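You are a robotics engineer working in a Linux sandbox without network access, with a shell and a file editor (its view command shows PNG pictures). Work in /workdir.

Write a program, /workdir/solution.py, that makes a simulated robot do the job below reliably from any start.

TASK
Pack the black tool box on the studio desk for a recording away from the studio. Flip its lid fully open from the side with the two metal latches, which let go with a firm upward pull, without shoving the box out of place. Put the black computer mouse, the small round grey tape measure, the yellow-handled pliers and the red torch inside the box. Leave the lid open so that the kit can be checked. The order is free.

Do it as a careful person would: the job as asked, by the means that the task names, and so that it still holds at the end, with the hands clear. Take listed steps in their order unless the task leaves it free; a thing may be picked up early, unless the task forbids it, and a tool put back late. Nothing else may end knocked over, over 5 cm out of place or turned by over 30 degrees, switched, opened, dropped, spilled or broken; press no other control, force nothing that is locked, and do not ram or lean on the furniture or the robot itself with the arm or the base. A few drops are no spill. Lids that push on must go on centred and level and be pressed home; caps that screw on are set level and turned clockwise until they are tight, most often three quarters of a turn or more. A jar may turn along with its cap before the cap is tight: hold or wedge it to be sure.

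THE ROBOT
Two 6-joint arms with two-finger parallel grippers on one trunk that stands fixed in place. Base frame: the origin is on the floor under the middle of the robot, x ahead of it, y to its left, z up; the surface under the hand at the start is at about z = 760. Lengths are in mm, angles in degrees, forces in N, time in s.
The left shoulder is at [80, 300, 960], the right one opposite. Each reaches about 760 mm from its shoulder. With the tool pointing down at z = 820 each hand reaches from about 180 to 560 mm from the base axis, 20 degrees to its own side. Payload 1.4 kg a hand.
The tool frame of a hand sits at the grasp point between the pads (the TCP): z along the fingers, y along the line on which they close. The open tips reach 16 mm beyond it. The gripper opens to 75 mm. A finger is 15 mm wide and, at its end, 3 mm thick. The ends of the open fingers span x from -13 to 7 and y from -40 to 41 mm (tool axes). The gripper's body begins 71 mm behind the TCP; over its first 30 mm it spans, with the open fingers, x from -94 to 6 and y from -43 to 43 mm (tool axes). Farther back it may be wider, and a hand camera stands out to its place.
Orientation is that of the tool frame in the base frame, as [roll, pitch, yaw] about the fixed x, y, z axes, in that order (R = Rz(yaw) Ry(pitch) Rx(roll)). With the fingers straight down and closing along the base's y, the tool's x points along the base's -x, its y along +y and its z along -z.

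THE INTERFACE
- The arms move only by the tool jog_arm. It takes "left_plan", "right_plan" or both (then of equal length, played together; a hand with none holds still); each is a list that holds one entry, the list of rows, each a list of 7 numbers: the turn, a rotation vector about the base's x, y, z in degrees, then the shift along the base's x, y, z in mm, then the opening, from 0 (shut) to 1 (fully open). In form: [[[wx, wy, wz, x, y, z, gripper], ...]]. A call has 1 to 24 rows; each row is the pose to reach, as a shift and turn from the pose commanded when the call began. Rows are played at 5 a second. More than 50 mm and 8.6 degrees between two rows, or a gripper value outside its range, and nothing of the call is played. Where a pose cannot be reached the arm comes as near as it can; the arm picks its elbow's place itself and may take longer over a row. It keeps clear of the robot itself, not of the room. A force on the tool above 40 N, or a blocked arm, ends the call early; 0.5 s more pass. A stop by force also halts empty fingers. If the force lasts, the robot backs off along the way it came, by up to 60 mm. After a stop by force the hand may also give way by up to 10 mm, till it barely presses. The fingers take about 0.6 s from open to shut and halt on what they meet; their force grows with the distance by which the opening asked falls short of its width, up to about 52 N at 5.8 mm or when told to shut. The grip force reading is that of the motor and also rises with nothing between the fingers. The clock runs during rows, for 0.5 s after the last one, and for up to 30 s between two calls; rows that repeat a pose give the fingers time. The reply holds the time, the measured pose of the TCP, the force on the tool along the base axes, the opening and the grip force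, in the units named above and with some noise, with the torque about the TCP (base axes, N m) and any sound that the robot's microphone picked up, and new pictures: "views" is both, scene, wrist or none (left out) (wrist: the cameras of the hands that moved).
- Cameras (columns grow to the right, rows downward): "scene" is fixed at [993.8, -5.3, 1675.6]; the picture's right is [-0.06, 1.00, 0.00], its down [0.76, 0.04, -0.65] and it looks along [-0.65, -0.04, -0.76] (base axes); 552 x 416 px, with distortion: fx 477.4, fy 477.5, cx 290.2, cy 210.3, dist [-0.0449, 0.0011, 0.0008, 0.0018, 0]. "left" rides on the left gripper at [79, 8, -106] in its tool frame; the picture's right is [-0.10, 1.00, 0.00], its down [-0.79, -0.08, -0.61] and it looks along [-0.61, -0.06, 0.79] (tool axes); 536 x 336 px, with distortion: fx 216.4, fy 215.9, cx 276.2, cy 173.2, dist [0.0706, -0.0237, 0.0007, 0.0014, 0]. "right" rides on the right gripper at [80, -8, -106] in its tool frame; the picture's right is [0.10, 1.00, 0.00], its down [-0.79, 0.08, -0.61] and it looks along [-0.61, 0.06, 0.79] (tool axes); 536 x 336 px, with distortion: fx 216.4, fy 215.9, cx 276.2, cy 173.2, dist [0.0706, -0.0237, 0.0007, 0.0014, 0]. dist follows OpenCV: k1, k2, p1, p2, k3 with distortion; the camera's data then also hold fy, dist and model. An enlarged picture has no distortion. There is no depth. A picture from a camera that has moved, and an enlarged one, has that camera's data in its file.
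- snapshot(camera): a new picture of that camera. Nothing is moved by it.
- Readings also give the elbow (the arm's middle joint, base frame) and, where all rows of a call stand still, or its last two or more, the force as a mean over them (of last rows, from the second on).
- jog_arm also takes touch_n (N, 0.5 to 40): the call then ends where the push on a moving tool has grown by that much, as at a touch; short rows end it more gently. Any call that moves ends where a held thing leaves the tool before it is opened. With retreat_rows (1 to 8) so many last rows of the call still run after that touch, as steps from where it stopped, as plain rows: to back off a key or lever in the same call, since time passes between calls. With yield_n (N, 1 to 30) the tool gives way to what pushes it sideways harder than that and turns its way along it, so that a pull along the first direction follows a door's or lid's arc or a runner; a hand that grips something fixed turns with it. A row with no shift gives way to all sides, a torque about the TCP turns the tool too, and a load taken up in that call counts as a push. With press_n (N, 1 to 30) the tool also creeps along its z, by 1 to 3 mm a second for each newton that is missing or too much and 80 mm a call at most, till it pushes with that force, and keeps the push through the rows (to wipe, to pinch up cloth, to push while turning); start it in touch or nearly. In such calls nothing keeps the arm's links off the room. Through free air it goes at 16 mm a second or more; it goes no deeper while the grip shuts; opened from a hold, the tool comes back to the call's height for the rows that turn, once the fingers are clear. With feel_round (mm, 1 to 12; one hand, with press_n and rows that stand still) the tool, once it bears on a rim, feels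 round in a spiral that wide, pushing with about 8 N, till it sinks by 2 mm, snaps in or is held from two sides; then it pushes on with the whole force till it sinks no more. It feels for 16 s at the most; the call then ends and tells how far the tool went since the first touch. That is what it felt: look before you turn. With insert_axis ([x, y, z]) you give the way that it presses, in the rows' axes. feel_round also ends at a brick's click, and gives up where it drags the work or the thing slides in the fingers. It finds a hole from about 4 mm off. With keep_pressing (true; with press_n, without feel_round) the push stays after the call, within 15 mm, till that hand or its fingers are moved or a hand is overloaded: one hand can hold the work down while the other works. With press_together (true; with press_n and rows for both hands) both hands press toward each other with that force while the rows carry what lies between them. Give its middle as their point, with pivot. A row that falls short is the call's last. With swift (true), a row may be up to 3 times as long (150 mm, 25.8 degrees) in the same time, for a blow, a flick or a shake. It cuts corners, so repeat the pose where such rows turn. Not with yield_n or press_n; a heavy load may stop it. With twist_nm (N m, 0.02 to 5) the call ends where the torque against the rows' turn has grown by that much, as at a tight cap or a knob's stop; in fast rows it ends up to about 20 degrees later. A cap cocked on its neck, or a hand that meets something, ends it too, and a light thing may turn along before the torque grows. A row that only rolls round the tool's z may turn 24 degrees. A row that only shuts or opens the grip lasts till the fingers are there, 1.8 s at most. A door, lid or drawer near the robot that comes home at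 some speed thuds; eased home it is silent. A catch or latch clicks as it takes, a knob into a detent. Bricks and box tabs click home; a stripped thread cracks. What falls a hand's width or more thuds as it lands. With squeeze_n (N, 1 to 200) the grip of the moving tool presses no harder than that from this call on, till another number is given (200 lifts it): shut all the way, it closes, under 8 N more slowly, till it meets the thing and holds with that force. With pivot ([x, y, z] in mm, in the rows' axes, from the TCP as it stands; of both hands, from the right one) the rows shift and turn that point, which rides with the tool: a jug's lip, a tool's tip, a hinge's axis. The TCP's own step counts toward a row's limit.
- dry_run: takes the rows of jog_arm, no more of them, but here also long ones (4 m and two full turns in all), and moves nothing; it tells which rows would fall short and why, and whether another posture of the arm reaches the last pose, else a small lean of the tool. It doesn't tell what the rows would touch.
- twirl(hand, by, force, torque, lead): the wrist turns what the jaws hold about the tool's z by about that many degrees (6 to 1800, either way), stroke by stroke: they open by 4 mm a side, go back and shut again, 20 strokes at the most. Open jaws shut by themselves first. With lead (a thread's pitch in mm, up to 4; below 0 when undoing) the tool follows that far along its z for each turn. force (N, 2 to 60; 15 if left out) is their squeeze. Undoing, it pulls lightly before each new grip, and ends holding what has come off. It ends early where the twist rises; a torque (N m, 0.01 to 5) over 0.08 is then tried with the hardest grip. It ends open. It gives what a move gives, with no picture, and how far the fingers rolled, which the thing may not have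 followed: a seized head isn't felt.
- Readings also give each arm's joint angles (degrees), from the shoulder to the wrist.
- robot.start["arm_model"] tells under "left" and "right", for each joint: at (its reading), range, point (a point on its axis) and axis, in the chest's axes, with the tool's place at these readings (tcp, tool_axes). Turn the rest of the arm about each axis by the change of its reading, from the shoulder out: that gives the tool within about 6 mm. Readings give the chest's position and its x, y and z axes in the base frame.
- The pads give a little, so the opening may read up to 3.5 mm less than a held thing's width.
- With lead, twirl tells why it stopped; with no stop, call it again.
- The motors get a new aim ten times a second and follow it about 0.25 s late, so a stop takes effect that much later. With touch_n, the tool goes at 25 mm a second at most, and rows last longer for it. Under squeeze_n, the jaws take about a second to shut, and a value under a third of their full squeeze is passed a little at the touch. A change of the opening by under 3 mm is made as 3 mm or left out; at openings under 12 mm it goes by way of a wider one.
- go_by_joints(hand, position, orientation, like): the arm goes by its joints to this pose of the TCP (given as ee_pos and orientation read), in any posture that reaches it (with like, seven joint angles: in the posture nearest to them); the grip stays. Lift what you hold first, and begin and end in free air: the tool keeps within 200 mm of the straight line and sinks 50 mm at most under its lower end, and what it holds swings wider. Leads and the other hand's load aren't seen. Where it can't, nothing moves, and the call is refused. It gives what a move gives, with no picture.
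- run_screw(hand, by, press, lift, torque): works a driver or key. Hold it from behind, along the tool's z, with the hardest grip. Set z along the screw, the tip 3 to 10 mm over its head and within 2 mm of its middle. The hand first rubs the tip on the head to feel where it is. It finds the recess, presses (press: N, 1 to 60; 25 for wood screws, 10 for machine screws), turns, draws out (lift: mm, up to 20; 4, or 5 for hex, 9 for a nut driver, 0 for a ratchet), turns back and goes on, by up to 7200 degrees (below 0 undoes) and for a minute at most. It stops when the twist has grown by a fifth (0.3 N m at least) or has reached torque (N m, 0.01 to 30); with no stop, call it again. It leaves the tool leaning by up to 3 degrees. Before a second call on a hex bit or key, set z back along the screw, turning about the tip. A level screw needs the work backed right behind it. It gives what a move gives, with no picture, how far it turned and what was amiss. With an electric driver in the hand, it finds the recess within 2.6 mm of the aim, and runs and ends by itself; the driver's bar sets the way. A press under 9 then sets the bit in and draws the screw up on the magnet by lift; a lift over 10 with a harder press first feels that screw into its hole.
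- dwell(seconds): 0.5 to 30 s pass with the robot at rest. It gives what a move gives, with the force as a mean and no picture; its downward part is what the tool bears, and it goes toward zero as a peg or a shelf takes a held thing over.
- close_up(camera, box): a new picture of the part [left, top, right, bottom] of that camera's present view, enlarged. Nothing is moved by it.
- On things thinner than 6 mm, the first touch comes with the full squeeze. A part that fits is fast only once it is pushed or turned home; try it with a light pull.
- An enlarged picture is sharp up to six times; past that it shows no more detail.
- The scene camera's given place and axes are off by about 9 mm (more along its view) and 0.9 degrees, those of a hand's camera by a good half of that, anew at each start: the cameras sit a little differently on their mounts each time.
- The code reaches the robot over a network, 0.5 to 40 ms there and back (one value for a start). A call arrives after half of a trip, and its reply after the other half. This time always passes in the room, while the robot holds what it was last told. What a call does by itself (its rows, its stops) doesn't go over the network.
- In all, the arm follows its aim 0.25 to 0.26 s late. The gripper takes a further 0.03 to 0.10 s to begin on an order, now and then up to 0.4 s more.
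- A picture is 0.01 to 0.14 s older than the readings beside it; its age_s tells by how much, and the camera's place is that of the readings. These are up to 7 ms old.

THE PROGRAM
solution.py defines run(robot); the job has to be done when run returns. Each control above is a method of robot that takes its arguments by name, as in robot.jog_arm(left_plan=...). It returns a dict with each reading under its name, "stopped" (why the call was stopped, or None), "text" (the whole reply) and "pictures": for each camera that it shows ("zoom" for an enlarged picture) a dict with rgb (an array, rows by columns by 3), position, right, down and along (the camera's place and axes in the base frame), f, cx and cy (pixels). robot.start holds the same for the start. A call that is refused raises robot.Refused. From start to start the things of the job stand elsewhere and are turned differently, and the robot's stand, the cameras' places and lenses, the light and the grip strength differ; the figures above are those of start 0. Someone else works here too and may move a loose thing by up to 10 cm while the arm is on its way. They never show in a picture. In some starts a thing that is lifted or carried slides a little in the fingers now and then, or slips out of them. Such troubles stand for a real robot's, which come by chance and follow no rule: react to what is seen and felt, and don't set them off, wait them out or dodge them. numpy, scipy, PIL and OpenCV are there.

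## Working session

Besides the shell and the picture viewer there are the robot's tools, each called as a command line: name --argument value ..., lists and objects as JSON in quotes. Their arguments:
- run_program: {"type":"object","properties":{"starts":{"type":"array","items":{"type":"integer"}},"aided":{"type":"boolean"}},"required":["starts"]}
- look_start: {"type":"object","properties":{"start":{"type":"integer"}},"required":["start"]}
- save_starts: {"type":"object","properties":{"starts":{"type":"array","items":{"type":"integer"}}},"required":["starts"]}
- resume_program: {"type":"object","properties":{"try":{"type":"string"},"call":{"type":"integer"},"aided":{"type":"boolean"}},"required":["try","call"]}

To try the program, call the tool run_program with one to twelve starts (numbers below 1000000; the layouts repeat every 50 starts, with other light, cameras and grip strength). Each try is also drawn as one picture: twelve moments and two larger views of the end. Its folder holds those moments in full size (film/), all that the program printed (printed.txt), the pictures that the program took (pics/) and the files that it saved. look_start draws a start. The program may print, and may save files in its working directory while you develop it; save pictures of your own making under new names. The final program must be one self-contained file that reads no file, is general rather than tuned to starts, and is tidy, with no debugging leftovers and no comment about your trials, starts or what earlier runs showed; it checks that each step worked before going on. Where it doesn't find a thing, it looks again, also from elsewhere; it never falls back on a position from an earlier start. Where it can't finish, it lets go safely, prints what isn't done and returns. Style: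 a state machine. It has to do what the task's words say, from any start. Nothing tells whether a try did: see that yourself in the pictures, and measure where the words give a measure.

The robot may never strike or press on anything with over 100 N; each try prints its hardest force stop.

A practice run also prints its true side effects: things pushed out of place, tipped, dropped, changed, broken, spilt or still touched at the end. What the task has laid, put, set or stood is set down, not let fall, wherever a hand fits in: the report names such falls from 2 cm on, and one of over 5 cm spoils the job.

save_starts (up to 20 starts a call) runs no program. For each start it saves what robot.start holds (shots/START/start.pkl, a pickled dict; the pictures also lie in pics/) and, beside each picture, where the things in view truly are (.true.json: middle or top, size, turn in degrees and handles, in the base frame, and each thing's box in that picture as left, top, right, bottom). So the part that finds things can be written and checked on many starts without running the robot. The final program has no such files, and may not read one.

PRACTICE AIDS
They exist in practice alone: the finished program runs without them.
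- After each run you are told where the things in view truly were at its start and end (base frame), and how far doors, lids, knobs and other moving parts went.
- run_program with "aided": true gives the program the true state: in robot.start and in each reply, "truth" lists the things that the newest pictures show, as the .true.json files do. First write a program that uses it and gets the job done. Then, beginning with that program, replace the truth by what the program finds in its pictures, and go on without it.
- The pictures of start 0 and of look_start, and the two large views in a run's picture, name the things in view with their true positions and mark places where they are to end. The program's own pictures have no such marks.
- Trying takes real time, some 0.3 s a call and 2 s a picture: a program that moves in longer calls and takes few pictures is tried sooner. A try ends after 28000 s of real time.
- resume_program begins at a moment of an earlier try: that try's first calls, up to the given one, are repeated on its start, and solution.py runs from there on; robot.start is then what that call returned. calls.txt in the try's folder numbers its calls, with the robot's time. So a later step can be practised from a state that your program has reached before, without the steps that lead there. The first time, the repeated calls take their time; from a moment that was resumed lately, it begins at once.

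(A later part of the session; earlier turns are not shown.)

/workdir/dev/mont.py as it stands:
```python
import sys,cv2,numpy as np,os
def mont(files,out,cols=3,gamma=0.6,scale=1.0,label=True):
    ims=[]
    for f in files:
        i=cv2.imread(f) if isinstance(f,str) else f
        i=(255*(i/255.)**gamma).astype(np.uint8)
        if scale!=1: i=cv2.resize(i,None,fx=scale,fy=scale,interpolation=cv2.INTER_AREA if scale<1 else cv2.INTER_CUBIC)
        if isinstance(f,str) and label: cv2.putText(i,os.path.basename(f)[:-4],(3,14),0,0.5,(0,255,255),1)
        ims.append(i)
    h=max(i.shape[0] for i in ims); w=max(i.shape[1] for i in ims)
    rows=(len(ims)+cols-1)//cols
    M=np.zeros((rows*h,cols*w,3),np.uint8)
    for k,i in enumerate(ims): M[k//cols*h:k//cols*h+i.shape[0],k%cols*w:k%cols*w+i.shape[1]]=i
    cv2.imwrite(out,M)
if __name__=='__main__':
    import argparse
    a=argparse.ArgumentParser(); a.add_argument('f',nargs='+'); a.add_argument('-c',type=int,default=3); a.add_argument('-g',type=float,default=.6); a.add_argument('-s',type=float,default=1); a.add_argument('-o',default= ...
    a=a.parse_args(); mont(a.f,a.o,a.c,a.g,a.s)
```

```bash
cd /workdir; cat dev/p2_eye.py dev/p2b_cal.py
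```

```text
# ---------------------------------------------------------------- pictures

GRIPPER_OUTLINE = np.array([(210, 128), (232, 128), (240, 245), (310, 245), (312, 135), (342, 135),
                            (480, 260), (470, 336), (80, 336), (70, 255)])
CHANNELS = {"grey": ((1 / 3, 1 / 3, 1 / 3), 0.012), "red": ((1, -0.7, -0.3), 0.07), "yellow": ((0.4, 0.6, -1), 0.07)}


def blur(image, sigma):
    return cv2.GaussianBlur(image, (0, 0), sigma)


def reading_pose(reply, side):
    return (np.array(reply[side + "_ee_pos"], float),
            Rotation.from_euler("xyz", reply[side + "_orientation"], degrees=True).as_matrix())


class View:
    """A hand camera's picture without distortion; `position` and `axes` are set by the calibration."""

    def __init__(self, side, reply):
        picture = reply["pictures"][side]
        tcp, tool = reading_pose(reply, side)
        self.side, self.q = side, inverse(side, tcp, tool)
        self.position = np.array(picture["position"], float)
        self.axes = np.stack([picture["right"], picture["down"], picture["along"]], 1).astype(float)
        self.mount = (tool.T @ (self.position - tcp), tool.T @ self.axes)
        self.focal = np.array([picture["f"], picture.get("fy", picture["f"])], float)
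        self.middle = np.array([picture["cx"], picture["cy"]], float)
        lens = np.array([[self.focal[0], 0, self.middle[0]], [0, self.focal[1], self.middle[1]], [0, 0, 1]])
        height, width = picture["rgb"].shape[:2]
        maps = cv2.initUndistortRectifyMap(lens, np.array(picture.get("dist", np.zeros(5)), float), None, lens,
                                           (width, height), cv2.CV_32FC1)
        self.rgb = cv2.remap(np.ascontiguousarray(picture["rgb"]), *maps, cv2.INTER_CUBIC, None, cv2.BORDER_REPLICATE)
        self.mask = ((maps[0] > 2) & (maps[0] < width - 3) & (maps[1] > 2) & (maps[1] < height - 3)).astype(np.uint8)
        cv2.fillPoly(self.mask, [GRIPPER_OUTLINE], 0)

    def edges(self, channel):
        """Edge strength times (cos, sin) of twice the edge's angle, so that its polarity does not matter."""
        mix, noise = CHANNELS[channel]
        image = blur(np.log(self.rgb.astype(np.float32) + 10) @ np.float32(mix), 0.9)
        gx, gy = cv2.Scharr(image, -1, 1, 0) / 32, cv2.Scharr(image, -1, 0, 1) / 32
        norm = 3.0 * blur(gx * gx + gy * gy, 3.5) + noise ** 2
        return np.dstack([(gx * gx - gy * gy) / norm, 2 * gx * gy / norm])

    def features(self):
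        """Rays and descriptors of the picture's distinctive points."""
        grey = (255 * np.sqrt(self.rgb.mean(2) / 255)).astype(np.uint8)
        points, found = cv2.SIFT_create(1500, contrastThreshold=0.012).detectAndCompute(grey, self.mask)
        if len(points) < 2:
            return np.zeros((2, 3)), np.zeros((2, 128), np.float32)
        flat = (np.array([point.pt for point in points]) - self.middle) / self.focal
        return np.c_[flat, np.ones(len(flat))], np.sqrt(found / found.sum(1, keepdims=True))


# ------------------------------------------------------------ edge matching
# A shape is a table of edge pieces: point, tangent, facing, rounding radius,
# the cosine down to which it faces the camera, and a weight.

def edge(corners, facing, radius=0.0, limit=0.1, step=10.0, weight=1.0):
    """Pieces along a polyline; `facing` is a direction or a function of the points."""
    corners = np.array(corners, float)
    run = np.r_[0, np.cumsum(np.linalg.norm(np.diff(corners, axis=0), axis=1))]
    stops = np.linspace(0, run[-1], max(int(round(run[-1] / step)), 1) + 1)
    ends = np.stack([np.interp(stops, run, column) for column in corners.T], 1)
    points = (ends[1:] + ends[:-1]) / 2
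    faces = unit(facing(points) if callable(facing) else np.tile(facing, (len(points), 1)))
    return np.c_[points, unit(np.diff(ends, axis=0)), faces, np.tile([radius, limit, weight], (len(points), 1))]


def mirrored(shape, axis):
    flip = np.ones(12)
    flip[[axis, axis + 3, axis + 6]] = -1
    return np.vstack([shape, shape * flip])


def edge_field(edges, mask, sigma):
    soft = blur(edges * mask[..., None], sigma) * (1 + sigma * sigma) ** 0.4 if sigma else edges * mask[..., None]
    return np.dstack([soft, mask]).astype(np.float32)


def project_edges(shape, centres, axes, view):
    """Pixels, picture normals and weights of a shape's pieces, for a stack of poses."""
    shape = shape.astype(np.float32)
    point, tangent, facing, (radius, limit, weight) = shape[:, :3], shape[:, 3:6], shape[:, 6:9], shape[:, 9:].T
    back = np.swapaxes(axes, -1, -2)
    ray = point - apply(back, view.position - centres).astype(np.float32)[:, None]
    depth = np.sqrt(np.einsum("nek,nek->ne", ray, ray))
    normal = np.cross(tangent, ray)
    length = np.sqrt(np.einsum("nek,nek->ne", normal, normal)) + 1e-6
    side = np.einsum("nek,ek->ne", normal, facing) / length
    shown = np.where(radius > 0, abs(side), -np.einsum("nek,ek->ne", ray, facing) / depth) > limit
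    to_camera = (back @ view.axes).astype(np.float32)
    seen = (ray + normal * (np.sign(side) * radius / length)[..., None]) @ to_camera
    normal = (normal @ to_camera)[..., :2]
    pixels = seen[..., :2] / np.maximum(seen[..., 2:], 1) * np.float32(view.focal) + np.float32(view.middle)
    return pixels, normal, shown * weight * length / depth * np.minimum(1, 330 / depth)


def edge_support(shape, centres, axes, view, field):
    """How much edge the picture shows along the shape, and how much of the shape it could show."""
    pixels, normal, weight = project_edges(shape, centres, axes, view)
    found = cv2.remap(field, pixels, None, cv2.INTER_LINEAR)
    nx, ny = normal[..., 0], normal[..., 1]
    along = (found[..., 0] * (nx * nx - ny * ny) + found[..., 1] * 2 * nx * ny) / (nx * nx + ny * ny + 1e-6)
    return (weight * along).sum(1), (weight * found[..., 2]).sum(1)


# ------------------------------------------------------------- calibration

FINGER_EDGES = mirrored(np.vstack([edge(line, (1, 0, 0), limit=-2, step=4) for line in (
    [(5.7, 37.5, 5), (11.2, 37.5, -50)], [(-14.1, 37.5, 5), (-39.8, 37.5, -35)], [(7, 42.9, -8), (7, 57.7, -45)])]), 1)


def camera_shift(views):
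    """How far a hand's camera sits from its stated place, from the open fingers in its pictures."""
    edges = np.mean([view.edges("grey") for view in views], 0)
    camera = copy.copy(views[0])
    camera.position, camera.axes = camera.mount
    shifts = grid(*[np.arange(-12, 13, 2.4)] * 3)
    for sigma in (2.0, 0.0):
        field = edge_field(edges, np.ones_like(camera.mask), sigma)

        def score(x):
            found, shown = edge_support(FINGER_EDGES, x, np.tile(np.eye(3), (len(x), 1, 1)), camera, field)
            return found / shown

        shifts = climb(score, shifts, 1.5, children=100)[0][None]
    return -shifts[0]


def match_views(views):
    """Index pairs of views and the rays in which both see the same point."""
    features = [view.features() for view in views]
    rows = []
    for (i, (rays_a, marks_a)), (j, (rays_b, marks_b)) in itertools.combinations(enumerate(features), 2):
        distance = np.sqrt(np.maximum(2 - 2 * marks_a @ marks_b.T, 0))
        nearest = distance.argmin(1)
        first, second = np.partition(distance, 1, axis=1)[:, :2].T
        good = (first < 0.78 * second) & (distance.argmin(0)[nearest] == np.arange(len(nearest)))
        if good.sum() < 10:
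            continue
        a, b = rays_a[good], rays_b[nearest[good]]
        agree = cv2.findEssentialMat(a[:, :2].copy(), b[:, :2].copy(), np.eye(3), cv2.RANSAC, 0.999, 0.005)[1]
        if agree is not None and agree.sum() >= 10:
            rows += [(i, j, *a[k], *b[k]) for k in RANDOM.permutation(np.flatnonzero(agree))[:50]]
    rows = np.array(rows).reshape(-1, 8)
    return rows[:, :2].astype(int), unit(rows[:, 2:5]), unit(rows[:, 5:])


class Calibration:
    """What the readings of one arm are off by: its joints' zeros and its camera's seat."""

    SPREAD = np.array([2.0] * 6 + [0.5] * 3 + [0.8] * 3)
    PLAY = np.array([0.1, 0.12, 0.15, 0.25, 0.2, 0.2])

    def __init__(self):
        self.values, self.shift = np.zeros(12), np.zeros(3)

    def camera(self, view, values, play=0.0):
        tcp, tool, _ = forward(view.side, view.q + values[..., :6] + play)
        seat = tool @ rotmat(values[..., 6:9])
        return tcp + apply(seat, view.mount[0] + self.shift + values[..., 9:]), seat @ view.mount[1]


def calibrate(views, calibrations):
    """Fit both arms' calibrations so that matched rays meet; returns how many of them do."""
    for side, calibration in calibrations.items():
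        calibration.shift = camera_shift([view for view in views if view.side == side])
    pairs, rays_a, rays_b = match_views(views)
    first = {side: 12 * i for i, side in enumerate(calibrations)}
    spread = np.r_[np.tile(Calibration.SPREAD, 2), np.tile(Calibration.PLAY, len(views))]

    def cameras(x):
        poses = [calibrations[view.side].camera(view, x[:, first[view.side]:][:, :12], x[:, 24 + 6 * i:][:, :6])
                 for i, view in enumerate(views)]
        return (np.stack(part, 1) for part in zip(*poses))

    def misses(x):
        """Pixels by which each pair of rays misses, and by which their crossing lies off the desk."""
        position, axes = cameras(x)
        a, b = apply(axes[:, pairs[:, 0]], rays_a), apply(axes[:, pairs[:, 1]], rays_b)
        origin_a, origin_b = position[:, pairs[:, 0]], position[:, pairs[:, 1]]
        base = unit(origin_b - origin_a)
        normal_a, normal_b = np.cross(base, a), np.cross(base, b)
        skew = (normal_a * b).sum(-1) / np.sqrt((normal_a ** 2 + normal_b ** 2).sum(-1) + 1e-12)
        spot = origin_a + a * ((DESK - origin_a[..., 2]) / np.minimum(a[..., 2], -0.05))[..., None]
        along = (np.cross(b, unit(spot - origin_b)) * unit(normal_b)).sum(-1)
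        return views[0].focal[0] * np.concatenate([skew, along], -1)

    x = np.zeros(len(spread))
    for scale in (15, 8, 4, 2, 1, 0.7, 0.5, 0.5, 0.5, 0.5, 0.5, 0.5):
        trials = misses(x + np.vstack([0 * x, 0.01 * np.diag(spread)]))
        miss, slope = trials[0], (trials[1:] - trials[0]) / 0.01
        skew, along = np.split(miss, 2)
        weight = 1 / (scale ** 2 + skew ** 2) / (1 + (skew / (4 * scale)) ** 2)
        weight = np.r_[weight, weight * DESK_WEIGHT * (scale <= 1) / (1 + (along / 1.5) ** 2) ** 2]
        step = np.linalg.solve((slope * weight) @ slope.T + np.eye(len(x)), (slope * weight) @ miss + x / spread)
        x -= step * spread
    for side, calibration in calibrations.items():
        calibration.values = x[first[side]:][:12]
    for view, position, axes in zip(views, *(part[0] for part in cameras(x[None]))):
        view.position, view.axes = position, axes
    return int((abs(skew) < 1).sum())
DESK_WEIGHT = 0.5
```

```bash
cd /workdir; cat dev/p3_arm.py dev/tail_log.py dev/probe_latch.py dev/data.py
```

```text
# -------------------------------------------------------------------- arms

class Failed(Exception):
    """A step did not work; the state machine decides what follows."""


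class Arm:
    """One arm, moved in true joint angles: the readings plus the calibration."""

    FRICTION = 0.3

    def __init__(self, robot, side):
        self.robot, self.side = robot, side
        self.reply = robot.start
        self.calibration = Calibration()
        self.aim = reading_pose(self.reply, side)
        self.goal = self.q
        self.heading, self.sag = np.zeros(6), np.zeros(6)
        self.opening, self.squeeze = OPEN, None
        self.load = np.zeros((0, 4))

    @property
    def q(self):
        return inverse(self.side, *reading_pose(self.reply, self.side)) + self.calibration.values[:6]

    @property
    def pose(self):
        return forward(self.side, self.q)[:2]

    @property
    def width(self):
        return self.reply[self.side + "_gripper_width"]

    @property
    def balls(self):
        return np.vstack([hand_balls(max(self.opening, self.width)), self.load])

    def play(self, postures, **options):
        """Send the postures as rows, each a little ahead of the joints' friction; False after a stop."""
        poses = []
        for q in postures:
            self.heading = np.where(abs(q - self.goal) > 0.03, np.sign(q - self.goal), self.heading)
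            self.goal = q
            order = q - self.calibration.values[:6] + self.sag + self.FRICTION * self.heading
            poses.append(forward(self.side, np.clip(order, Q_LOW - 1.5, Q_HIGH + 1.5))[:2])
        return self.send(poses, **options)

    def send(self, poses, **options):
        rows, last = [], self.aim
        for tcp, axes in poses:
            swing = rotvec(axes @ last[1].T)
            parts = int(max(np.linalg.norm(tcp - last[0]) / 48, np.linalg.norm(swing) / 8.4)) + 1
            rows += [(last[0] + (tcp - last[0]) * t, rotmat(swing * t) @ last[1]) for t in np.arange(1, parts + 1) / parts]
            last = (tcp, axes)
        if self.squeeze:
            options["squeeze_n"] = self.squeeze
        for i in range(0, len(rows), 24):
            plan = [[*rotvec(axes @ self.aim[1].T), *(tcp - self.aim[0]), self.opening / OPEN] for tcp, axes in rows[i:i + 24]]
            self.reply = self.robot.jog_arm(**{self.side + "_plan": [np.round(plan, 4).tolist()]}, **options)
            if self.reply["stopped"]:
                self.aim, self.goal, self.sag = reading_pose(self.reply, self.side), self.q, np.zeros(6)
                return False
            self.aim = rows[i:i + 24][-1]
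        return True

    def follow(self, line, step, **options):
        """Move along a dense line of postures, by about `step` mm a row."""
        tcp = forward(self.side, line)[0]
        length = np.maximum(np.linalg.norm(np.diff(tcp, axis=0), axis=1), 6.5 * np.linalg.norm(np.diff(line, axis=0) * 0.8, axis=1))
        run = np.r_[0, np.cumsum(length / np.broadcast_to(step, len(line))[1:] + 1e-9)]
        stops = np.linspace(0, run[-1], int(run[-1]) + 2)[1:]
        return self.play(np.stack([np.interp(stops, run, column) for column in line.T], 1), **options)

    def straight(self, tcp, axes=None, step=10.0, **options):
        start, start_axes, _ = forward(self.side, self.goal)
        t = np.linspace(0, 1, 25)[:, None]
        swing = np.zeros(3) if axes is None else rotvec(axes @ start_axes.T)
        line = inverse(self.side, start + (tcp - start) * t, rotmat(swing * t) @ start_axes)
        reached = np.cumprod(joint_room(line) > -3).astype(bool)
        if reached.sum() < 2:
            raise Failed("a straight move is out of reach")
        return self.follow(line[reached], step, **options)

    def settle(self, tolerance=1.5):
        """In free air, work off what sag and friction leave between the goal and the readings."""
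        for _ in range(4):
            if np.linalg.norm(self.pose[0] - forward(self.side, self.goal)[0]) < tolerance:
                break
            error = self.goal - self.q
            heading = np.where(abs(error) > 0.1, np.sign(error), self.heading)
            self.sag = np.clip(self.sag + np.where(heading == self.heading, 0.9, 0.5) * error, -4, 4)
            self.heading = heading
            self.play([self.goal])

    def grip(self, opening, squeeze=None):
        self.opening, self.squeeze = float(np.clip(opening, 0, OPEN)), squeeze or self.squeeze
        self.send([self.aim] * 4)

    def look(self):
        view = View(self.side, {**self.reply, "pictures": self.robot.snapshot(camera=self.side)["pictures"]})
        view.position, view.axes = self.calibration.camera(view, self.calibration.values)
        return view

    def solids(self):
        """The arm as an obstacle to the other one."""
        hand = np.vstack([[(-20, 0, -20, 52), (-44, 0, -90, 68), (65, 0, -113, 42)], self.load])
        return [Balls(*arm_balls(self.side, self.q, hand))]

    def travel(self, goal, solids, margin=35.0):
        """Go round the solids to a posture, closer to them only near a tight start or goal."""
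        start, balls = self.goal, self.balls
        ends = np.array([start, goal])
        tight = clearance(self.side, ends, balls, solids) - 2

        def is_free(q):
            away = np.linalg.norm((q[:, None] - ends) * Q_WEIGHT, axis=-1)
            needed = np.minimum(wanted, (tight + 0.03 * wanted * np.maximum(away - 2, 0)).min(1))
            return (clearance(self.side, q, balls, solids) > needed) & (joint_room(q) > min(0, joint_room(ends).min() - 1))

        for wanted in (margin, margin / 2, margin / 5):
            path = find_path(start, goal, is_free)
            if path:
                line = np.vstack([joint_line(a, b, 0.5) for a, b in zip(path, path[1:])])
                return self.follow(line, np.clip(clearance(self.side, line, balls, solids) * 0.8, 8, 40))
        raise Failed("no free path for the %s arm" % self.side)


# ---- dev only
import pickle, time, traceback
np.set_printoptions(precision=1, suppress=True, linewidth=220)
class Logged:
    def __init__(s, r): s.r = r; s.start = r.start; s.Refused = r.Refused; s.log = []; s.T = {t['name']: t for t in r.start.get('truth', [])}; s.n = 0
    def __getattr__(s, name):
        def f(**kw):
            r = getattr(s.r, name)(**kw); s.n += 1; s.log.append((name, kw, dict(r)))
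            s.T.update({t['name']: t for t in r.get('truth', [])})
            if r.get('stopped'): print('  call', s.n, 'STOP', r['stopped'])
            for l in r.get('text', '').split('\n'):
                if 'sound' in l or 'hear' in l: print('  call', s.n, l)
            return r
        return f
    def save(s): pickle.dump((dict(s.start), s.log), open('log.pkl', 'wb'))
SURVEY = np.array([[-25,30,70,75,40,75],[-40,10,95,65,35,110],[-35,-5,110,80,35,100],[50,20,70,80,-5,60],[30,30,35,80,30,100],[40,-40,115,65,10,40],[-20,-40,95,75,20,-75],[45,5,105,45,-35,-95],[55,10,95,60,-40,-110],[30,30,65,75,-30,-65]],float)
PARK=np.array([-30,-10,90,75,0,0.])
def own(side,q): return q*np.array([-SIDES[side],1,1,1,-SIDES[side],-SIDES[side]])
def run(robot):
    robot=Logged(robot); arms={s:Arm(robot,s) for s in SIDES}; other={'left':'right','right':'left'}
    try:
        high=[Solid([700,0,760],[520,900,215]),CHEST,MAST]; views=[]
        for s,a in arms.items():
            views.append(View(s,robot.start)); p=a.pose[0]; a.straight([p[0],p[1],max(p[2],995)],step=30)
        for s,a in arms.items(): a.travel(own(s,PARK),high)
        for s,a in arms.items():
            for q in SURVEY:
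                a.travel(own(s,q),high+arms[other[s]].solids(),20); views.append(a.look())
            a.travel(own(s,PARK),high+arms[other[s]].solids(),20)
        t=time.time(); n=calibrate(views,{s:a.calibration for s,a in arms.items()}); print('matches',n,time.time()-t)
        for a in arms.values(): print(a.calibration.values,a.calibration.shift); a.goal=a.goal+a.calibration.values[:6]
        T=robot.T; c=np.array(T['tool box']['centre']); yaw=T['tool box']['yaw']; B=about(2,yaw); o=np.array([c[0],c[1],0.])
        body=Solid(o+[0,0,843],(200,104,84),B); bar=Solid(o+[0,0,940],(74,6,8),B,5); tum=np.array(T['tumbler']['centre']) if 'tumbler' in T else np.array([540,-460,806.])
        W=[DESK_TOP,CHEST,MAST,body,Solid([600,0,760],[450,900,75]),Solid(tum+[100,900,60],(0,0,75),radius=35)]; best=None
        for s in SIDES:
            def pose(x): return o+apply(B,np.c_[x[:,3],0*x[:,3],948+0*x[:,3]]),tool_axes(yaw+180*(x[:,0]>0),x[:,1],x[:,2])
            def sc(x):
                p,R=pose(x); q=inverse(s,p,R); q2=inverse(s,p+[0,0,50],R)
                return np.minimum(np.minimum(np.minimum(joint_room(q),joint_room(q2))*3,clearance(s,q,hand_balls(50)[8:],W)+15),25)-.2*abs(x[:,2])-.1*abs(x[:,3])
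            lo,hi=[-1,-50,-25,-40],[1,55,25,40]; x,v=climb(sc,RANDOM.uniform(lo,hi,(4000,4)),[0,8,5,10],low=lo,high=hi)
            if best is None or v>best[0]: best=(v,s,x,[y[0] for y in pose(x[None])])
        v,s,x,(p,R)=best; a=arms[s]; print('grasp',s,x,v)
        a.opening=50.; a.travel(inverse(s,p+[0,0,45],R),W+[bar]+arms[other[s]].solids()); a.settle(); print('err',a.pose[0]-p)
        a.straight(p); a.settle(); print('err',a.pose[0]-p); a.look(); a.grip(0,25)
        def tr(tag):
            a.look() if tag!='' else None
            T=robot.T; print(tag,'dz %.1f'%(a.pose[0]-p)[2],(a.pose[0]-p)@B,'F',a.reply[s+'_force'],a.width,'lid',T['tool box lid']['now'],'box',(np.array(T['tool box']['centre'])-c)@B,T['tool box']['yaw']-yaw,T['tool box']['tilt'])
        tr('grip'); p0,R0=a.aim; z0=a.pose[0][2]
        for k in range(1,16):
            a.send([(p0+[0,0,8*k-4],R0),(p0+[0,0,8*k],R0)]); tr('' if a.pose[0][2]-z0<6 else 'up%d'%k)
            if a.pose[0][2]-z0>28 or robot.T['tool box lid']['now']>5: break
        a.send([(p0+[0,0,8*j],R0) for j in range(k-1,-1,-1)]); tr('down')
        a.grip(50); a.straight(p+[0,0,45]); tr('end')
    except Exception: traceback.print_exc()
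    finally: robot.save()
import pickle,sys,time,os,glob,re
for f in ('p1_kin.py','p2_eye.py','p2b_cal.py'): exec(open('/workdir/dev/'+f).read())
from mont import mont
import json
np.set_printoptions(precision=1,suppress=True,linewidth=200)
def allT(s):
    A={}
    for c in ['left','right','scene']:
        for t in json.load(open(f'/workdir/shots/{s%50}/pics/000_{c}.true.json'))['things']: A[t['name']]=t
    return A
def getviews(run):
    st,log=pickle.load(open(run+'/log.pkl','rb')); V=[]; last=st; T={}
    for i,r in enumerate([st]+[l[2] for l in log]):
        if 'left_ee_pos' in r: last=r
        T.update({t['name']:t for t in r.get('truth',[])})
        for S in SIDES:
            if S in r.get('pictures',{}): v=View(S,{**last,'pictures':r['pictures']}); v.call=i; v.truth=dict(T); V.append(v)
    return V
def dataset(run,force=False):
    run=run if '/' in run else '/workdir/runs/'+run; V=getviews(run); n=len(V) if '015_' in run else 22; f=run+'/cal.pkl'
    if force or not os.path.exists(f):
        cal={s:Calibration() for s in SIDES}; m=calibrate(V[:n],cal)
        for v in V[n:]: v.position,v.axes=cal[v.side].camera(v,cal[v.side].values)
        pickle.dump(([(v.position,v.axes) for v in V],{s:(c.values,c.shift) for s,c in cal.items()},m),open(f,'wb'))
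    P,c,m=pickle.load(open(f,'rb'))
    for v,(p,a) in zip(V,P): v.position,v.axes=p,a
    return V[:n],V[n:],allT(int(re.search(r'start(\d+)',run).group(1))),c
def pix(v,X):
    l=(X-v.position)@v.axes; return (l[...,:2]/np.maximum(l[...,2:],1)*v.focal+v.middle).astype(np.float32)
def gam(rgb): return (255*(rgb[...,::-1]/255)**.5).astype(np.uint8)
```

```bash
cd /workdir; cat dev/t10.py; echo ------; cat dev/t13.py; echo -----; cat dev/feas2.py; echo ----; cat dev/mont.py; cat shots/0/pics/000_scene.true.json | head -c 5000
```

```text
from data import *
from scipy.optimize import minimize
def parts(p):
    g=p.get; UPV=(0,0,1)
    def rect(a0,a1,z0,z1,b,f,**k): return edge([(a0,b,z0),(a1,b,z0),(a1,b,z1),(a0,b,z1),(a0,b,z0)],f,**k)
    q=lambda s:mirrored(mirrored(s,0),1)
    return dict(
     seam=q(np.vstack([edge([(0,g('sb'),883),(85,g('sb'),883)],(0,1,0),step=20),edge([(150,g('sb'),883),(180,g('sb'),883)],(0,1,0),step=20),edge([(g('sa'),0,883),(g('sa'),85,883)],(1,0,0),step=20)])),
     foot=q(np.vstack([edge([(0,g('fb'),g('fz')),(120,g('fb'),g('fz'))],(0,1,0),step=20),edge([(g('fa'),0,g('fz')),(g('fa'),80,g('fz'))],(1,0,0),step=20)])),
     top=q(np.vstack([edge([(0,g('tb'),g('tz')),(175,g('tb'),g('tz'))],(0,1,1),g('tr'),.6,step=20),edge([(g('ta'),0,g('tz')),(g('ta'),80,g('tz'))],(1,0,1),g('tr'),.6,step=20)])),
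     corner=q(edge([(g('ca')-g('ct'),g('cb')-g('ct'),775),(g('ca'),g('cb'),880)],(1,1,0),g('cr'),.6,step=20)),
     panel=q(np.vstack([edge([(g('p0'),0,g('pz')),(g('p0'),55,g('pz'))],UPV,step=18),edge([(g('p1'),0,g('pz')),(g('p1'),55,g('pz'))],UPV,step=18),edge([(108,g('pb'),g('pz')),(170,g('pb'),g('pz'))],UPV,step=18)])),
     bar=q(edge([(0,g('hb'),g('hz')),(60,g('hb'),g('hz'))],(0,1,0),g('hr'),0,step=15)),
     latch=mirrored(rect(g('l0'),g('l1'),g('lz0'),g('lz1'),-g('lb'),(0,-1,0),step=12),0),
     lip=edge([(-32,-g('ib'),g('iz')),(32,-g('ib'),g('iz'))],(0,-1,.3),step=12),
     hinge=mirrored(np.vstack([edge([(110,g('gb'),g(k)),(148,g('gb'),g(k))],(0,1,.3),step=12) for k in('g0','g1')]),0))
P=dict(sb=103,sa=199,fb=96,fa=193,fz=760,tb=89,ta=184,tz=922,tr=14,ca=186,cb=88,ct=5,cr=14,p0=100,p1=180,pb=63,pz=937,hb=5,hz=958,hr=6,l0=93,l1=132,lz0=860,lz1=903,lb=106,ib=107,iz=895,gb=106,g0=878,g1=888)
GR=dict(seam=['sb','sa'],foot=['fb','fa','fz'],top=['tb','ta','tz','tr'],corner=['ca','cb','ct','cr'],panel=['p0','p1','pb','pz'],bar=['hb','hz','hr'],latch=['l0','l1','lz0','lz1','lb'],lip=['ib','iz'],hinge=['gb','g0','g1'])
def pose(x): R=about(2,x[:,2])@about(0,x[:,4])@about(1,x[:,5]); return np.c_[x[:,:2],860+x[:,3]]-R@np.array([0,0,860.]),R
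def sc(M,x,V,F):
    c,R=pose(x); s=np.sum([edge_support(M,c,R,v,f) for v,f in zip(V,F)],0); return s[0]/(s[1]+3)
if __name__=='__main__':
  D=[]
  for run in ('015_start1','015_start3','015_start10','015_start22','017_start2','017_start7'):
    V,X,T,c=dataset(run); b=T['tool box']; E=[v.edges('grey') for v in V]; ax=T['tool box lid']['axis']; yaw=np.degrees(np.arctan2(-ax[1],-ax[0]))
    D.append(dict(run=run,V=V,X=X,F=[[edge_field(e,v.mask,s) for e,v in zip(E,V)] for s in(2,0.7)],x=np.array([*b['centre'][:2],yaw,0,0,0.]),t=np.array([*b['centre'][:2],yaw,0,0,0.])))
  for it in range(4):
    k=int(it>0); M=np.vstack(list(parts(P).values()))
    for d in D:
        d['x'],v=climb(lambda x:sc(M,x,d['V'],d['F'][k]),d['x'][None],np.array([4,4,1,0,0,0])/(1+it),6,4,40)
        if it in(0,3): print(d['run'],d['x']-d['t'],round(v,3))
    for g,keys in GR.items():
        def f(y):
            m=parts({**P,**dict(zip(keys,y))})[g]; return -np.mean([sc(m,d['x'][None],d['V'],d['F'][k])[0] for d in D])
        y=np.array([P[n] for n in keys],float); r=minimize(f,y,method='Nelder-Mead',options=dict(initial_simplex=y+np.vstack([0*y,np.eye(len(y))*3/(1+it)]),maxfev=12*len(y)))
        P.update(zip(keys,r.x.round(1).tolist()))
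        if it==3: print(g,round(-r.fun,2),{n:P[n] for n in keys},[round(float(sc(parts(P)[g],d['x'][None],d['V'],d['F'][k])[0]),2) for d in D])
  pickle.dump(P,open('boxP.pkl','wb'))
  M=np.vstack(list(parts(P).values())); ims=[]
  for d in D[4:]:
    for v in d['X'][:1]+d['V'][5:7]:
        im=cv2.resize(gam(v.rgb),None,fx=1,fy=1); px,_,w=project_edges(M,*pose(d['x'][None]),v)
        for u in px[0][w[0]>0]: cv2.circle(im,(int(u[0]+.5),int(u[1]+.5)),1,(0,255,255),-1)
        ims.append(im)
  mont(ims,'../view/v.png',3,1)
------
from data import *
from scipy.optimize import minimize
def arc(centre,r,plane,a0=0,a1=360):
    t=np.radians(np.linspace(a0,a1,25)); p=np.tile(np.array(centre,float),(25,1)); p[:,plane[0]]+=r*np.cos(t); p[:,plane[1]]+=r*np.sin(t); return p
def mouse(g):
    core=np.vstack([arc((g('fx'),0,g('fz')),g('fr'),(0,1),0,90),[(g('mx'),g('my'),g('mz'))],arc((g('bx'),0,g('bz')),g('br'),(0,1),90,180)])
    return mirrored(edge(core,lambda p:p*[1,1,0]-np.clip(p,[g('bx'),0,0],[g('fx'),0,0])+[0,0,0],g('r'),0,step=g('step')),1)
def tape(g):
    c=np.array([g('cx'),0,g('cz')])
    return np.vstack([mirrored(np.vstack([edge(arc(c+[0,g('ry'),0],g('rr'),(0,2),-50,230),lambda p:unit((p-c)*[1,0,1])+[0,g('rf'),0],g('rt'),g('rl'),step=14),
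      edge(arc(c+[0,g('dy'),0],g('dr'),(0,2)),(0,1,0),limit=.25,step=14)]),1)]+[edge([c-[0,12,0],c+[0,12,0]],(s,0,0),g('br'),.3,step=8) for s in(-1,1)])
def torch(g):
    return mirrored(np.vstack([edge([(-78,0,g('z0')),(18,0,g('z1'))],(0,1,0),g('r0'),0,step=16),edge([(45,0,22),(80,0,22)],(0,1,0),g('r1'),0,step=12),
       edge([(-g('x0'),0,g('z0')),(-g('x0'),12,g('z0'))],(-1,0,0),g('e0'),0,step=6),edge([(g('x1'),0,22),(g('x1'),18,22)],(1,0,0),g('e1'),0,step=9)]),1)
def pliers(g):
    L=[(-80,g('y0'),8),(-35,g('y1'),8),(12,g('y2'),8)]
    return mirrored(np.vstack([edge(L,(0,s,0),g('r'),0,step=16) for s in(-1,1)]+[edge([(g('x0'),g('y0')-4,8),(g('x0'),g('y0')+4,8)],(-1,0,0),2,0,step=4),edge([(g('x1'),g('y2')-5,8),(g('x1'),g('y2')+4,8)],(1,0,0),2,0,step=4)]),1)
MOD={'computer mouse':(mouse,'grey',90,dict(fx=29,fz=10,fr=11,mx=0,my=13,mz=20,bx=-25,bz=16,br=15,r=16,step=7),['fx fz fr','mx my mz','bx bz br','r']),
'tape measure':(tape,'grey',0,dict(cx=-2,cz=33,ry=12,rr=30,rf=1,rt=3,rl=.5,dy=16,dr=26,br=33),['cz','ry rr rt','dy dr','br']),
'torch':(torch,'red',0,dict(z0=17,z1=20,r0=15,r1=22,x0=76,e0=8,x1=74,e1=10),['z0 z1 r0','r1','x0 e0','x1 e1']),
'pliers':(pliers,'yellow',0,dict(y0=20,y1=20,y2=13,r=7,x0=-84,x1=16),['y0 y1 y2 r','x0','x1'])}
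def sc(M,x,V,F):
    c,R=np.c_[x[:,:2],760+0*x[:,0]],about(2,x[:,2]); s=np.sum([edge_support(M,c,R,v,f) for v,f in zip(V,F)],0); return s[0]/(s[1]+3)
if __name__=='__main__':
  DS=[dataset(r) for r in ('015_start1','015_start3','015_start10','015_start22','017_start2','017_start7')]; ims=[]
  for n,(fn,ch,da,P,groups) in MOD.items():
    D=[]
    for V,X,T,c in DS:
        b=T['tool box']; box=Solid([*b['centre'][:2],848],(200,104,88),about(2,b['yaw'])); t=T[n]; C=np.array(t['centre'])
        V=[v for v in V if box.distance(C+(v.position-C)*np.linspace(0,1,30)[:,None]).min()>5 and cv2.remap(v.mask,pix(v,C[None,None]),None,0)[0,0]]
        x=np.array([*C[:2],t['yaw']+da]); D.append(dict(V=V,F=[[edge_field(v.edges(ch),v.mask,s) for v in V] for s in(2,.7)],x=x,t=x.copy()))
    for it in range(4):
        k=int(it>0); M=fn(P.get)
        for d in D: d['x'],d['v']=climb(lambda x:sc(M,x,d['V'],d['F'][k]),d['x']+(grid(*[np.arange(-12,13,4)]*2,[-5,0,5]) if it==0 else np.zeros((1,3))),np.array([3,3,3])/(1+it),5,4,40)
        if it in(0,3): print(n,len(M),[(len(d['V']),(d['x']-d['t']).round().tolist(),round(float(d['v']),2)) for d in D])
        for g in groups:
            keys=g.split()
            def f(y): m=fn({**P,**dict(zip(keys,y))}.get); return -np.mean([sc(m,d['x'][None],d['V'],d['F'][k])[0] for d in D])
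            y=np.array([P[n] for n in keys],float); r=minimize(f,y,method='Nelder-Mead',options=dict(initial_simplex=y+np.vstack([0*y,np.eye(len(y))*2/(1+it)]),maxfev=12*len(y)))
            P.update(zip(keys,r.x.round(1).tolist()))
    print(P)
    for d in D[::2]:
        for v in d['V'][1:7:2]:
            px,_,w=project_edges(M,np.array([[*d['x'][:2],760]]),about(2,d['x'][2:]),v); px=px[0][w[0]>0]; c=px.mean(0); h=max(np.ptp(px,axis=0).max()*.7,20); s=85/h
            im=cv2.warpAffine(gam(v.rgb),np.array([[s,0,85-s*c[0]],[0,s,85-s*c[1]]]),(170,170),flags=cv2.INTER_CUBIC)
            for u in (px-c)*s+85: cv2.circle(im,(int(u[0]+.5),int(u[1]+.5)),1,(0,255,0),-1)
            ims.append(im)
    while len(ims)%9: ims.append(ims[0]*0)
  mont(ims,'../view/v.png',9,1)
-----
from p1_kin import *
from feas import allT,thing
import sys,time
def rot(ax,deg):
    a=np.radians(deg); c,s=np.cos(a),np.sin(a); R=np.zeros(a.shape+(3,3)); i,j=(ax+1)%3,(ax+2)%3
    R[...,ax,ax]=1; R[...,i,i]=c; R[...,j,j]=c; R[...,j,i]=s; R[...,i,j]=-s; return R
def boxsol(c,yaw,ang,hollow):
    B=turn(UP,yaw); o=np.array([c[0],c[1],0.]); L=turn(-B[:,0],ang); piv=o+B@[0,106,884]
    S=[Solid(piv+L@B@(np.array(p)-[0,106,884]),h,L@B,r) for p,h,r in [((0,0,905.5),(192,96,13.5),8),((0,0,940),(74,6,8),5)]]
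    if hollow: S+=[Solid(o+B@p,h,B) for p,h in [((0,102,822),(200,2,61)),((0,-102,822),(200,2,61)),((198,0,822),(2,104,61)),((-198,0,822),(2,104,61))]]
    else: S+=[Solid(o+B@[0,0,822],(200,106,61),B)]
    return S
def search(score,lo,hi,rng,n=6000,rounds=8,keep=40):
    lo,hi=np.array(lo,float),np.array(hi,float); x=rng.uniform(lo,hi,(n*4,len(lo))); s=score(x)
    for r in range(rounds):
        b=np.argsort(-s)[:keep]; x,s=x[b],s[b]
        y=np.clip(x[rng.integers(len(x),size=n//4)]+rng.normal(size=(n//4,len(lo)))*(hi-lo)*.1*.75**r*(rng.uniform(size=(n//4,len(lo)))<.6),lo,hi)
        x,s=np.r_[x,y],np.r_[s,score(y)]
    b=s.argmax(); return x[b],s[b]
F=np.diag([-1.,1,-1])
# name: yaw offset, grasp z, lean max, balls(x,y,z,r) about centre, rest height, width
OB={'computer mouse':(90,778,10,[(x,y,0,19) for x in(-37,0,37) for y in(-12,12)],19,63,779,10),
'tape measure':(0,798,15,[(19*np.cos(a),0,19*np.sin(a),16) for a in np.arange(8)*np.pi/4],34,32,794,5),
'torch':(0,779,30,[(x,0,0,19) for x in(-65,-30,0,30,65)],19,36,779,20),
'pliers':(0,775,8,[(-80,-20,0,8),(-80,20,0,8),(0,0,0,8),(80,0,0,8)],8,40,768,15)}
def gap(c,r,W): return np.min([(s.distance(c)-r).min(-1) for s in W],0)
def study(s,ang_grasp=0):
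    T=allT(s); c=T['tool box']['centre']; yaw=T['tool box']['yaw']; o=f'{s:2d} {"A" if -135<yaw<-45 else "B" if 45<yaw<135 else "C"} {c[0]:.0f},{c[1]:4.0f},{yaw:4.0f} '
    tum=np.array(T['tumbler']['centre']); dis=[Solid(tum,(0,0,10),radius=45),Solid(tum+[30,-120,0],(0,0,5),radius=55),Solid(tum+[100,900,60],(0,0,75),radius=35),CHEST]
    B=turn(UP,yaw); rng=np.random.default_rng(0)
    for n,(da,z,ml,balls,rest,w,cz,off) in OB.items():
        balls=np.array(balls,float); t=T[n]; o+=n[:4]+':'
        for S in SIDES:
            def grasp(x,ang):
                G=rot(2,180.*(x[:,0]>0))@rot(0,x[:,2])@rot(1,-x[:,1])@F; gp=np.c_[x[:,3],0*x[:,3],z-cz+0*x[:,3]]
                return G,gp
            def gscore(x,ang):
                G,gp=grasp(x,ang); O=turn(UP,t['yaw']+da); R=O@G; p=gp@O.T+[*t['centre'][:2],cz]
                q=inverse(S,p,R); q2=inverse(S,p+(UP-R[:,:,2])*25,R); sc=np.minimum(joint_room(q),joint_room(q2)+3)*3; m=sc>0
                if m.any():
                    W=[thing(T[k]) for k in OB if k!=n]+dis+boxsol(c,yaw,ang,False); H=hand_balls(min(75,w+28))
                    cc,r=arm_balls(S,q[m],H); sc[m]=np.min([sc[m],gap(cc,r,W),clearance(S,q2[m],H,W),gap(cc[:,8:],r[8:],[DESK_TOP])+8],0)
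                return np.minimum(sc,30)
            def pscore(x,out=False):
                G,gp=grasp(x,0); O=B@rot(2,x[:,6])@rot(0,x[:,8])@rot(1,x[:,7]); bc=balls[:,:3]@np.swapaxes(O,1,2)
                h=-(bc[...,2]-balls[:,3]).min(1); fall=h-rest; cen=np.c_[x[:,4:6],764+h]@B.T+[c[0],c[1],0]; bc=bc+cen[:,None]
                R=O@G; p=cen+np.einsum('nij,nj->ni',O,gp); q=inverse(S,p,R); l=abs((bc-[c[0],c[1],0])@B)
                sc=np.min([joint_room(q)*3,(197-l[...,0]-balls[:,3]).min(1)+3,(101-l[...,1]-balls[:,3]).min(1)+3,(32-fall)],0); m=sc>0
                if m.any():
                    cc,r=arm_balls(S,q[m],hand_balls(min(75,w+12))); sc[m]=np.min([sc[m],gap(cc,r,boxsol(c,yaw,105,True)+dis),gap(cc[:,8:],r[8:],[DESK_TOP])+8],0)
                return np.minimum(sc,30)
            lo=[-1,-40,-ml,-off,-180,-80,-180,-25,-35]; hi=[1,55,ml,off,180,80,180,25,35]
            g0=search(lambda x:gscore(x,0),lo[:4],hi[:4],rng,300,3)[1]; g1=search(lambda x:gscore(x,105),lo[:4],hi[:4],rng,300,3)[1] if g0>0 else -99
            x,p=search(pscore,lo,hi,rng,2500)
            def both(x):
                sc=gscore(x,0); m=sc>-5
                if m.any(): sc[m]=np.minimum(sc[m],pscore(x[m]))
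                sc[~m]-=200; return sc
            d=search(both,lo,hi,rng,2000)[1] if g0>0 else -99
            f=lambda v:'%2d'%v if v>0 else ' -'
            o+=f' {S[0]}{f(g0)},{f(g1)},{f(p)},{f(d)}'
        o+='|'
    print(o,flush=True)
if __name__=='__main__':
    for s in sys.argv[1:]: study(int(s))
----
import sys,cv2,numpy as np,os
def mont(files,out,cols=3,gamma=0.6,scale=1.0,label=True):
    ims=[]
    for f in files:
        i=cv2.imread(f) if isinstance(f,str) else f
        i=(255*(i/255.)**gamma).astype(np.uint8)
        if scale!=1: i=cv2.resize(i,None,fx=scale,fy=scale,interpolation=cv2.INTER_AREA if scale<1 else cv2.INTER_CUBIC)
        if isinstance(f,str) and label: cv2.putText(i,os.path.basename(f)[:-4],(3,14),0,0.5,(0,255,255),1)
        ims.append(i)
    h=max(i.shape[0] for i in ims); w=max(i.shape[1] for i in ims)
    rows=(len(ims)+cols-1)//cols
    M=np.zeros((rows*h,cols*w,3),np.uint8)
    for k,i in enumerate(ims): M[k//cols*h:k//cols*h+i.shape[0],k%cols*w:k%cols*w+i.shape[1]]=i
    cv2.imwrite(out,M)
if __name__=='__main__':
    import argparse
    a=argparse.ArgumentParser(); a.add_argument('f',nargs='+'); a.add_argument('-c',type=int,default=3); a.add_argument('-g',type=float,default=.6); a.add_argument('-s',type=float,default=1); a.add_argument('-o',default='/workdir/view/v.png')
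    a=a.parse_args(); mont(a.f,a.o,a.c,a.g,a.s)
{"time_s": 0.0, "things": [{"name": "tool box lid", "centre": [534.0, 66.0, 927.0], "handles": [[432.0, 36.0, 890.0]], "moves": "turns", "axis": [-0.28, 0.96, 0.0], "pivot": [637.0, 96.0, 884.0], "now": -0.0, "shut_open": [0.0, 105.0], "box": [221, 212, 461, 362]}, {"name": "computer mouse", "centre": [584.0, -266.0, 779.0], "size": [63.0, 112.0, 38.0], "yaw": -1.0, "tilt": 0, "foot_top_z": [760.0, 798.0], "box": [137, 311, 194, 343]}, {"name": "tool box", "centre": [535.0, 66.0, 821.0], "size": [400.0, 208.0, 123.0], "yaw": -74.0, "tilt": 0, "foot_top_z": [760.0, 883.0], "box": [239, 312, 454, 382]}, {"name": "tape measure", "centre": [300.0, 187.0, 793.0], "size": [72.0, 32.0, 67.0], "yaw": 109.0, "tilt": 1, "foot_top_z": [760.0, 827.0], "box": [367, 206, 398, 220]}, {"name": "pliers", "centre": [448.0, -245.0, 768.0], "size": [173.0, 40.0, 16.0], "yaw": 3.0, "tilt": 1, "foot_top_z": [758.0, 777.0], "handles": [[408.0, -239.0, 767.0]], "box": [181, 241, 196, 309]}, {"name": "torch", "centre": [264.0, -170.0, 782.0], "size": [167.0, 44.0, 44.0], "yaw": -65.0, "tilt": 0, "foot_top_z": [760.0, 804.0], "handles": [[254.0, -149.0, 778.0]], "box": [197, 192, 266, 224]}, {"name": "tumbler", "centre": [540.0, -460.0, 806.0], "size": [80.0, 78.0, 92.0], "yaw": -90.0, "tilt": 0, "foot_top_z": [760.0, 852.0], "box": [45, 268, 98, 322]}, {"name": "notepad", "centre": [430.0, 480.0, 764.0], "size": [210.0, 297.0, 8.0], "yaw": -90.0, "tilt": 0, "foot_top_z": [760.0, 768.0], "box": [459, 223, 585, 348]}, {"name": "mug", "centre": [570.0, -580.0, 807.0], "size": [116.0, 78.0, 95.0], "yaw": -30.0, "tilt": 0, "foot_top_z": [760.0, 855.0], "handles": [[616.0, -607.0, 815.0]], "box": [-3, 270, 47, 329]}, {"name": "controller stop key", "centre":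 [720.0, -302.0, 794.0], "handles": [[720.0, -302.0, 798.0]], "moves": "slides", "axis": [0.0, 0.0, -1.0], "now": -0.0, "shut_open": [0.0, 3.0], "box": [121, 386, 137, 398]}, {"name": "controller play key", "centre": [720.0, -268.0, 794.0], "handles": [[720.0, -268.0, 798.0]], "moves": "slides", "axis": [0.0, 0.0, -1.0], "now": -0.0, "shut_open": [0.0, 3.0], "box": [140, 387, 154, 399]}, {"name": "controller undo key", "centre": [720.0, -336.0, 794.0], "handles": [[720.0, -336.0, 798.0]], "moves": "slides", "axis": [0.0, 0.0, -1.0], "now": -0.0, "shut_open": [0.0, 3.0], "box": [103, 385, 118, 397]}, {"name": "controller record key", "centre": [720.0, -234.0, 794.0], "handles": [[720.0, -234.0, 798.0]], "moves": "slides", "axis": [0.0, 0.0, -1.0], "now": -0.0, "shut_open": [0.0, 3.0], "box": [159, 388, 173, 400]}, {"name": "controller bounce key", "centre": [720.0, -370.0, 794.0], "handles": [[720.0, -370.0, 798.0]], "moves": "slides", "axis": [0.0, 0.0, -1.0], "now": -0.0, "shut_open": [0.0, 3.0], "box": [85, 384, 100, 396]}, {"name": "controller arm key", "centre": [720.0, -200.0, 794.0], "handles": [[720.0, -200.0, 798.0]], "moves": "slides", "axis": [0.0, 0.0, -1.0], "now": -0.0, "shut_open": [0.0, 3.0], "box": [177, 390, 191, 401]}, {"name": "water bottle", "centre": [640.0, 440.0, 866.0], "size": [64.0, 64.0, 213.0], "yaw": -90.0, "tilt": 0, "foot_top_z": [760.0, 973.0], "box": [509, 321, 581, 390]}]}
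```

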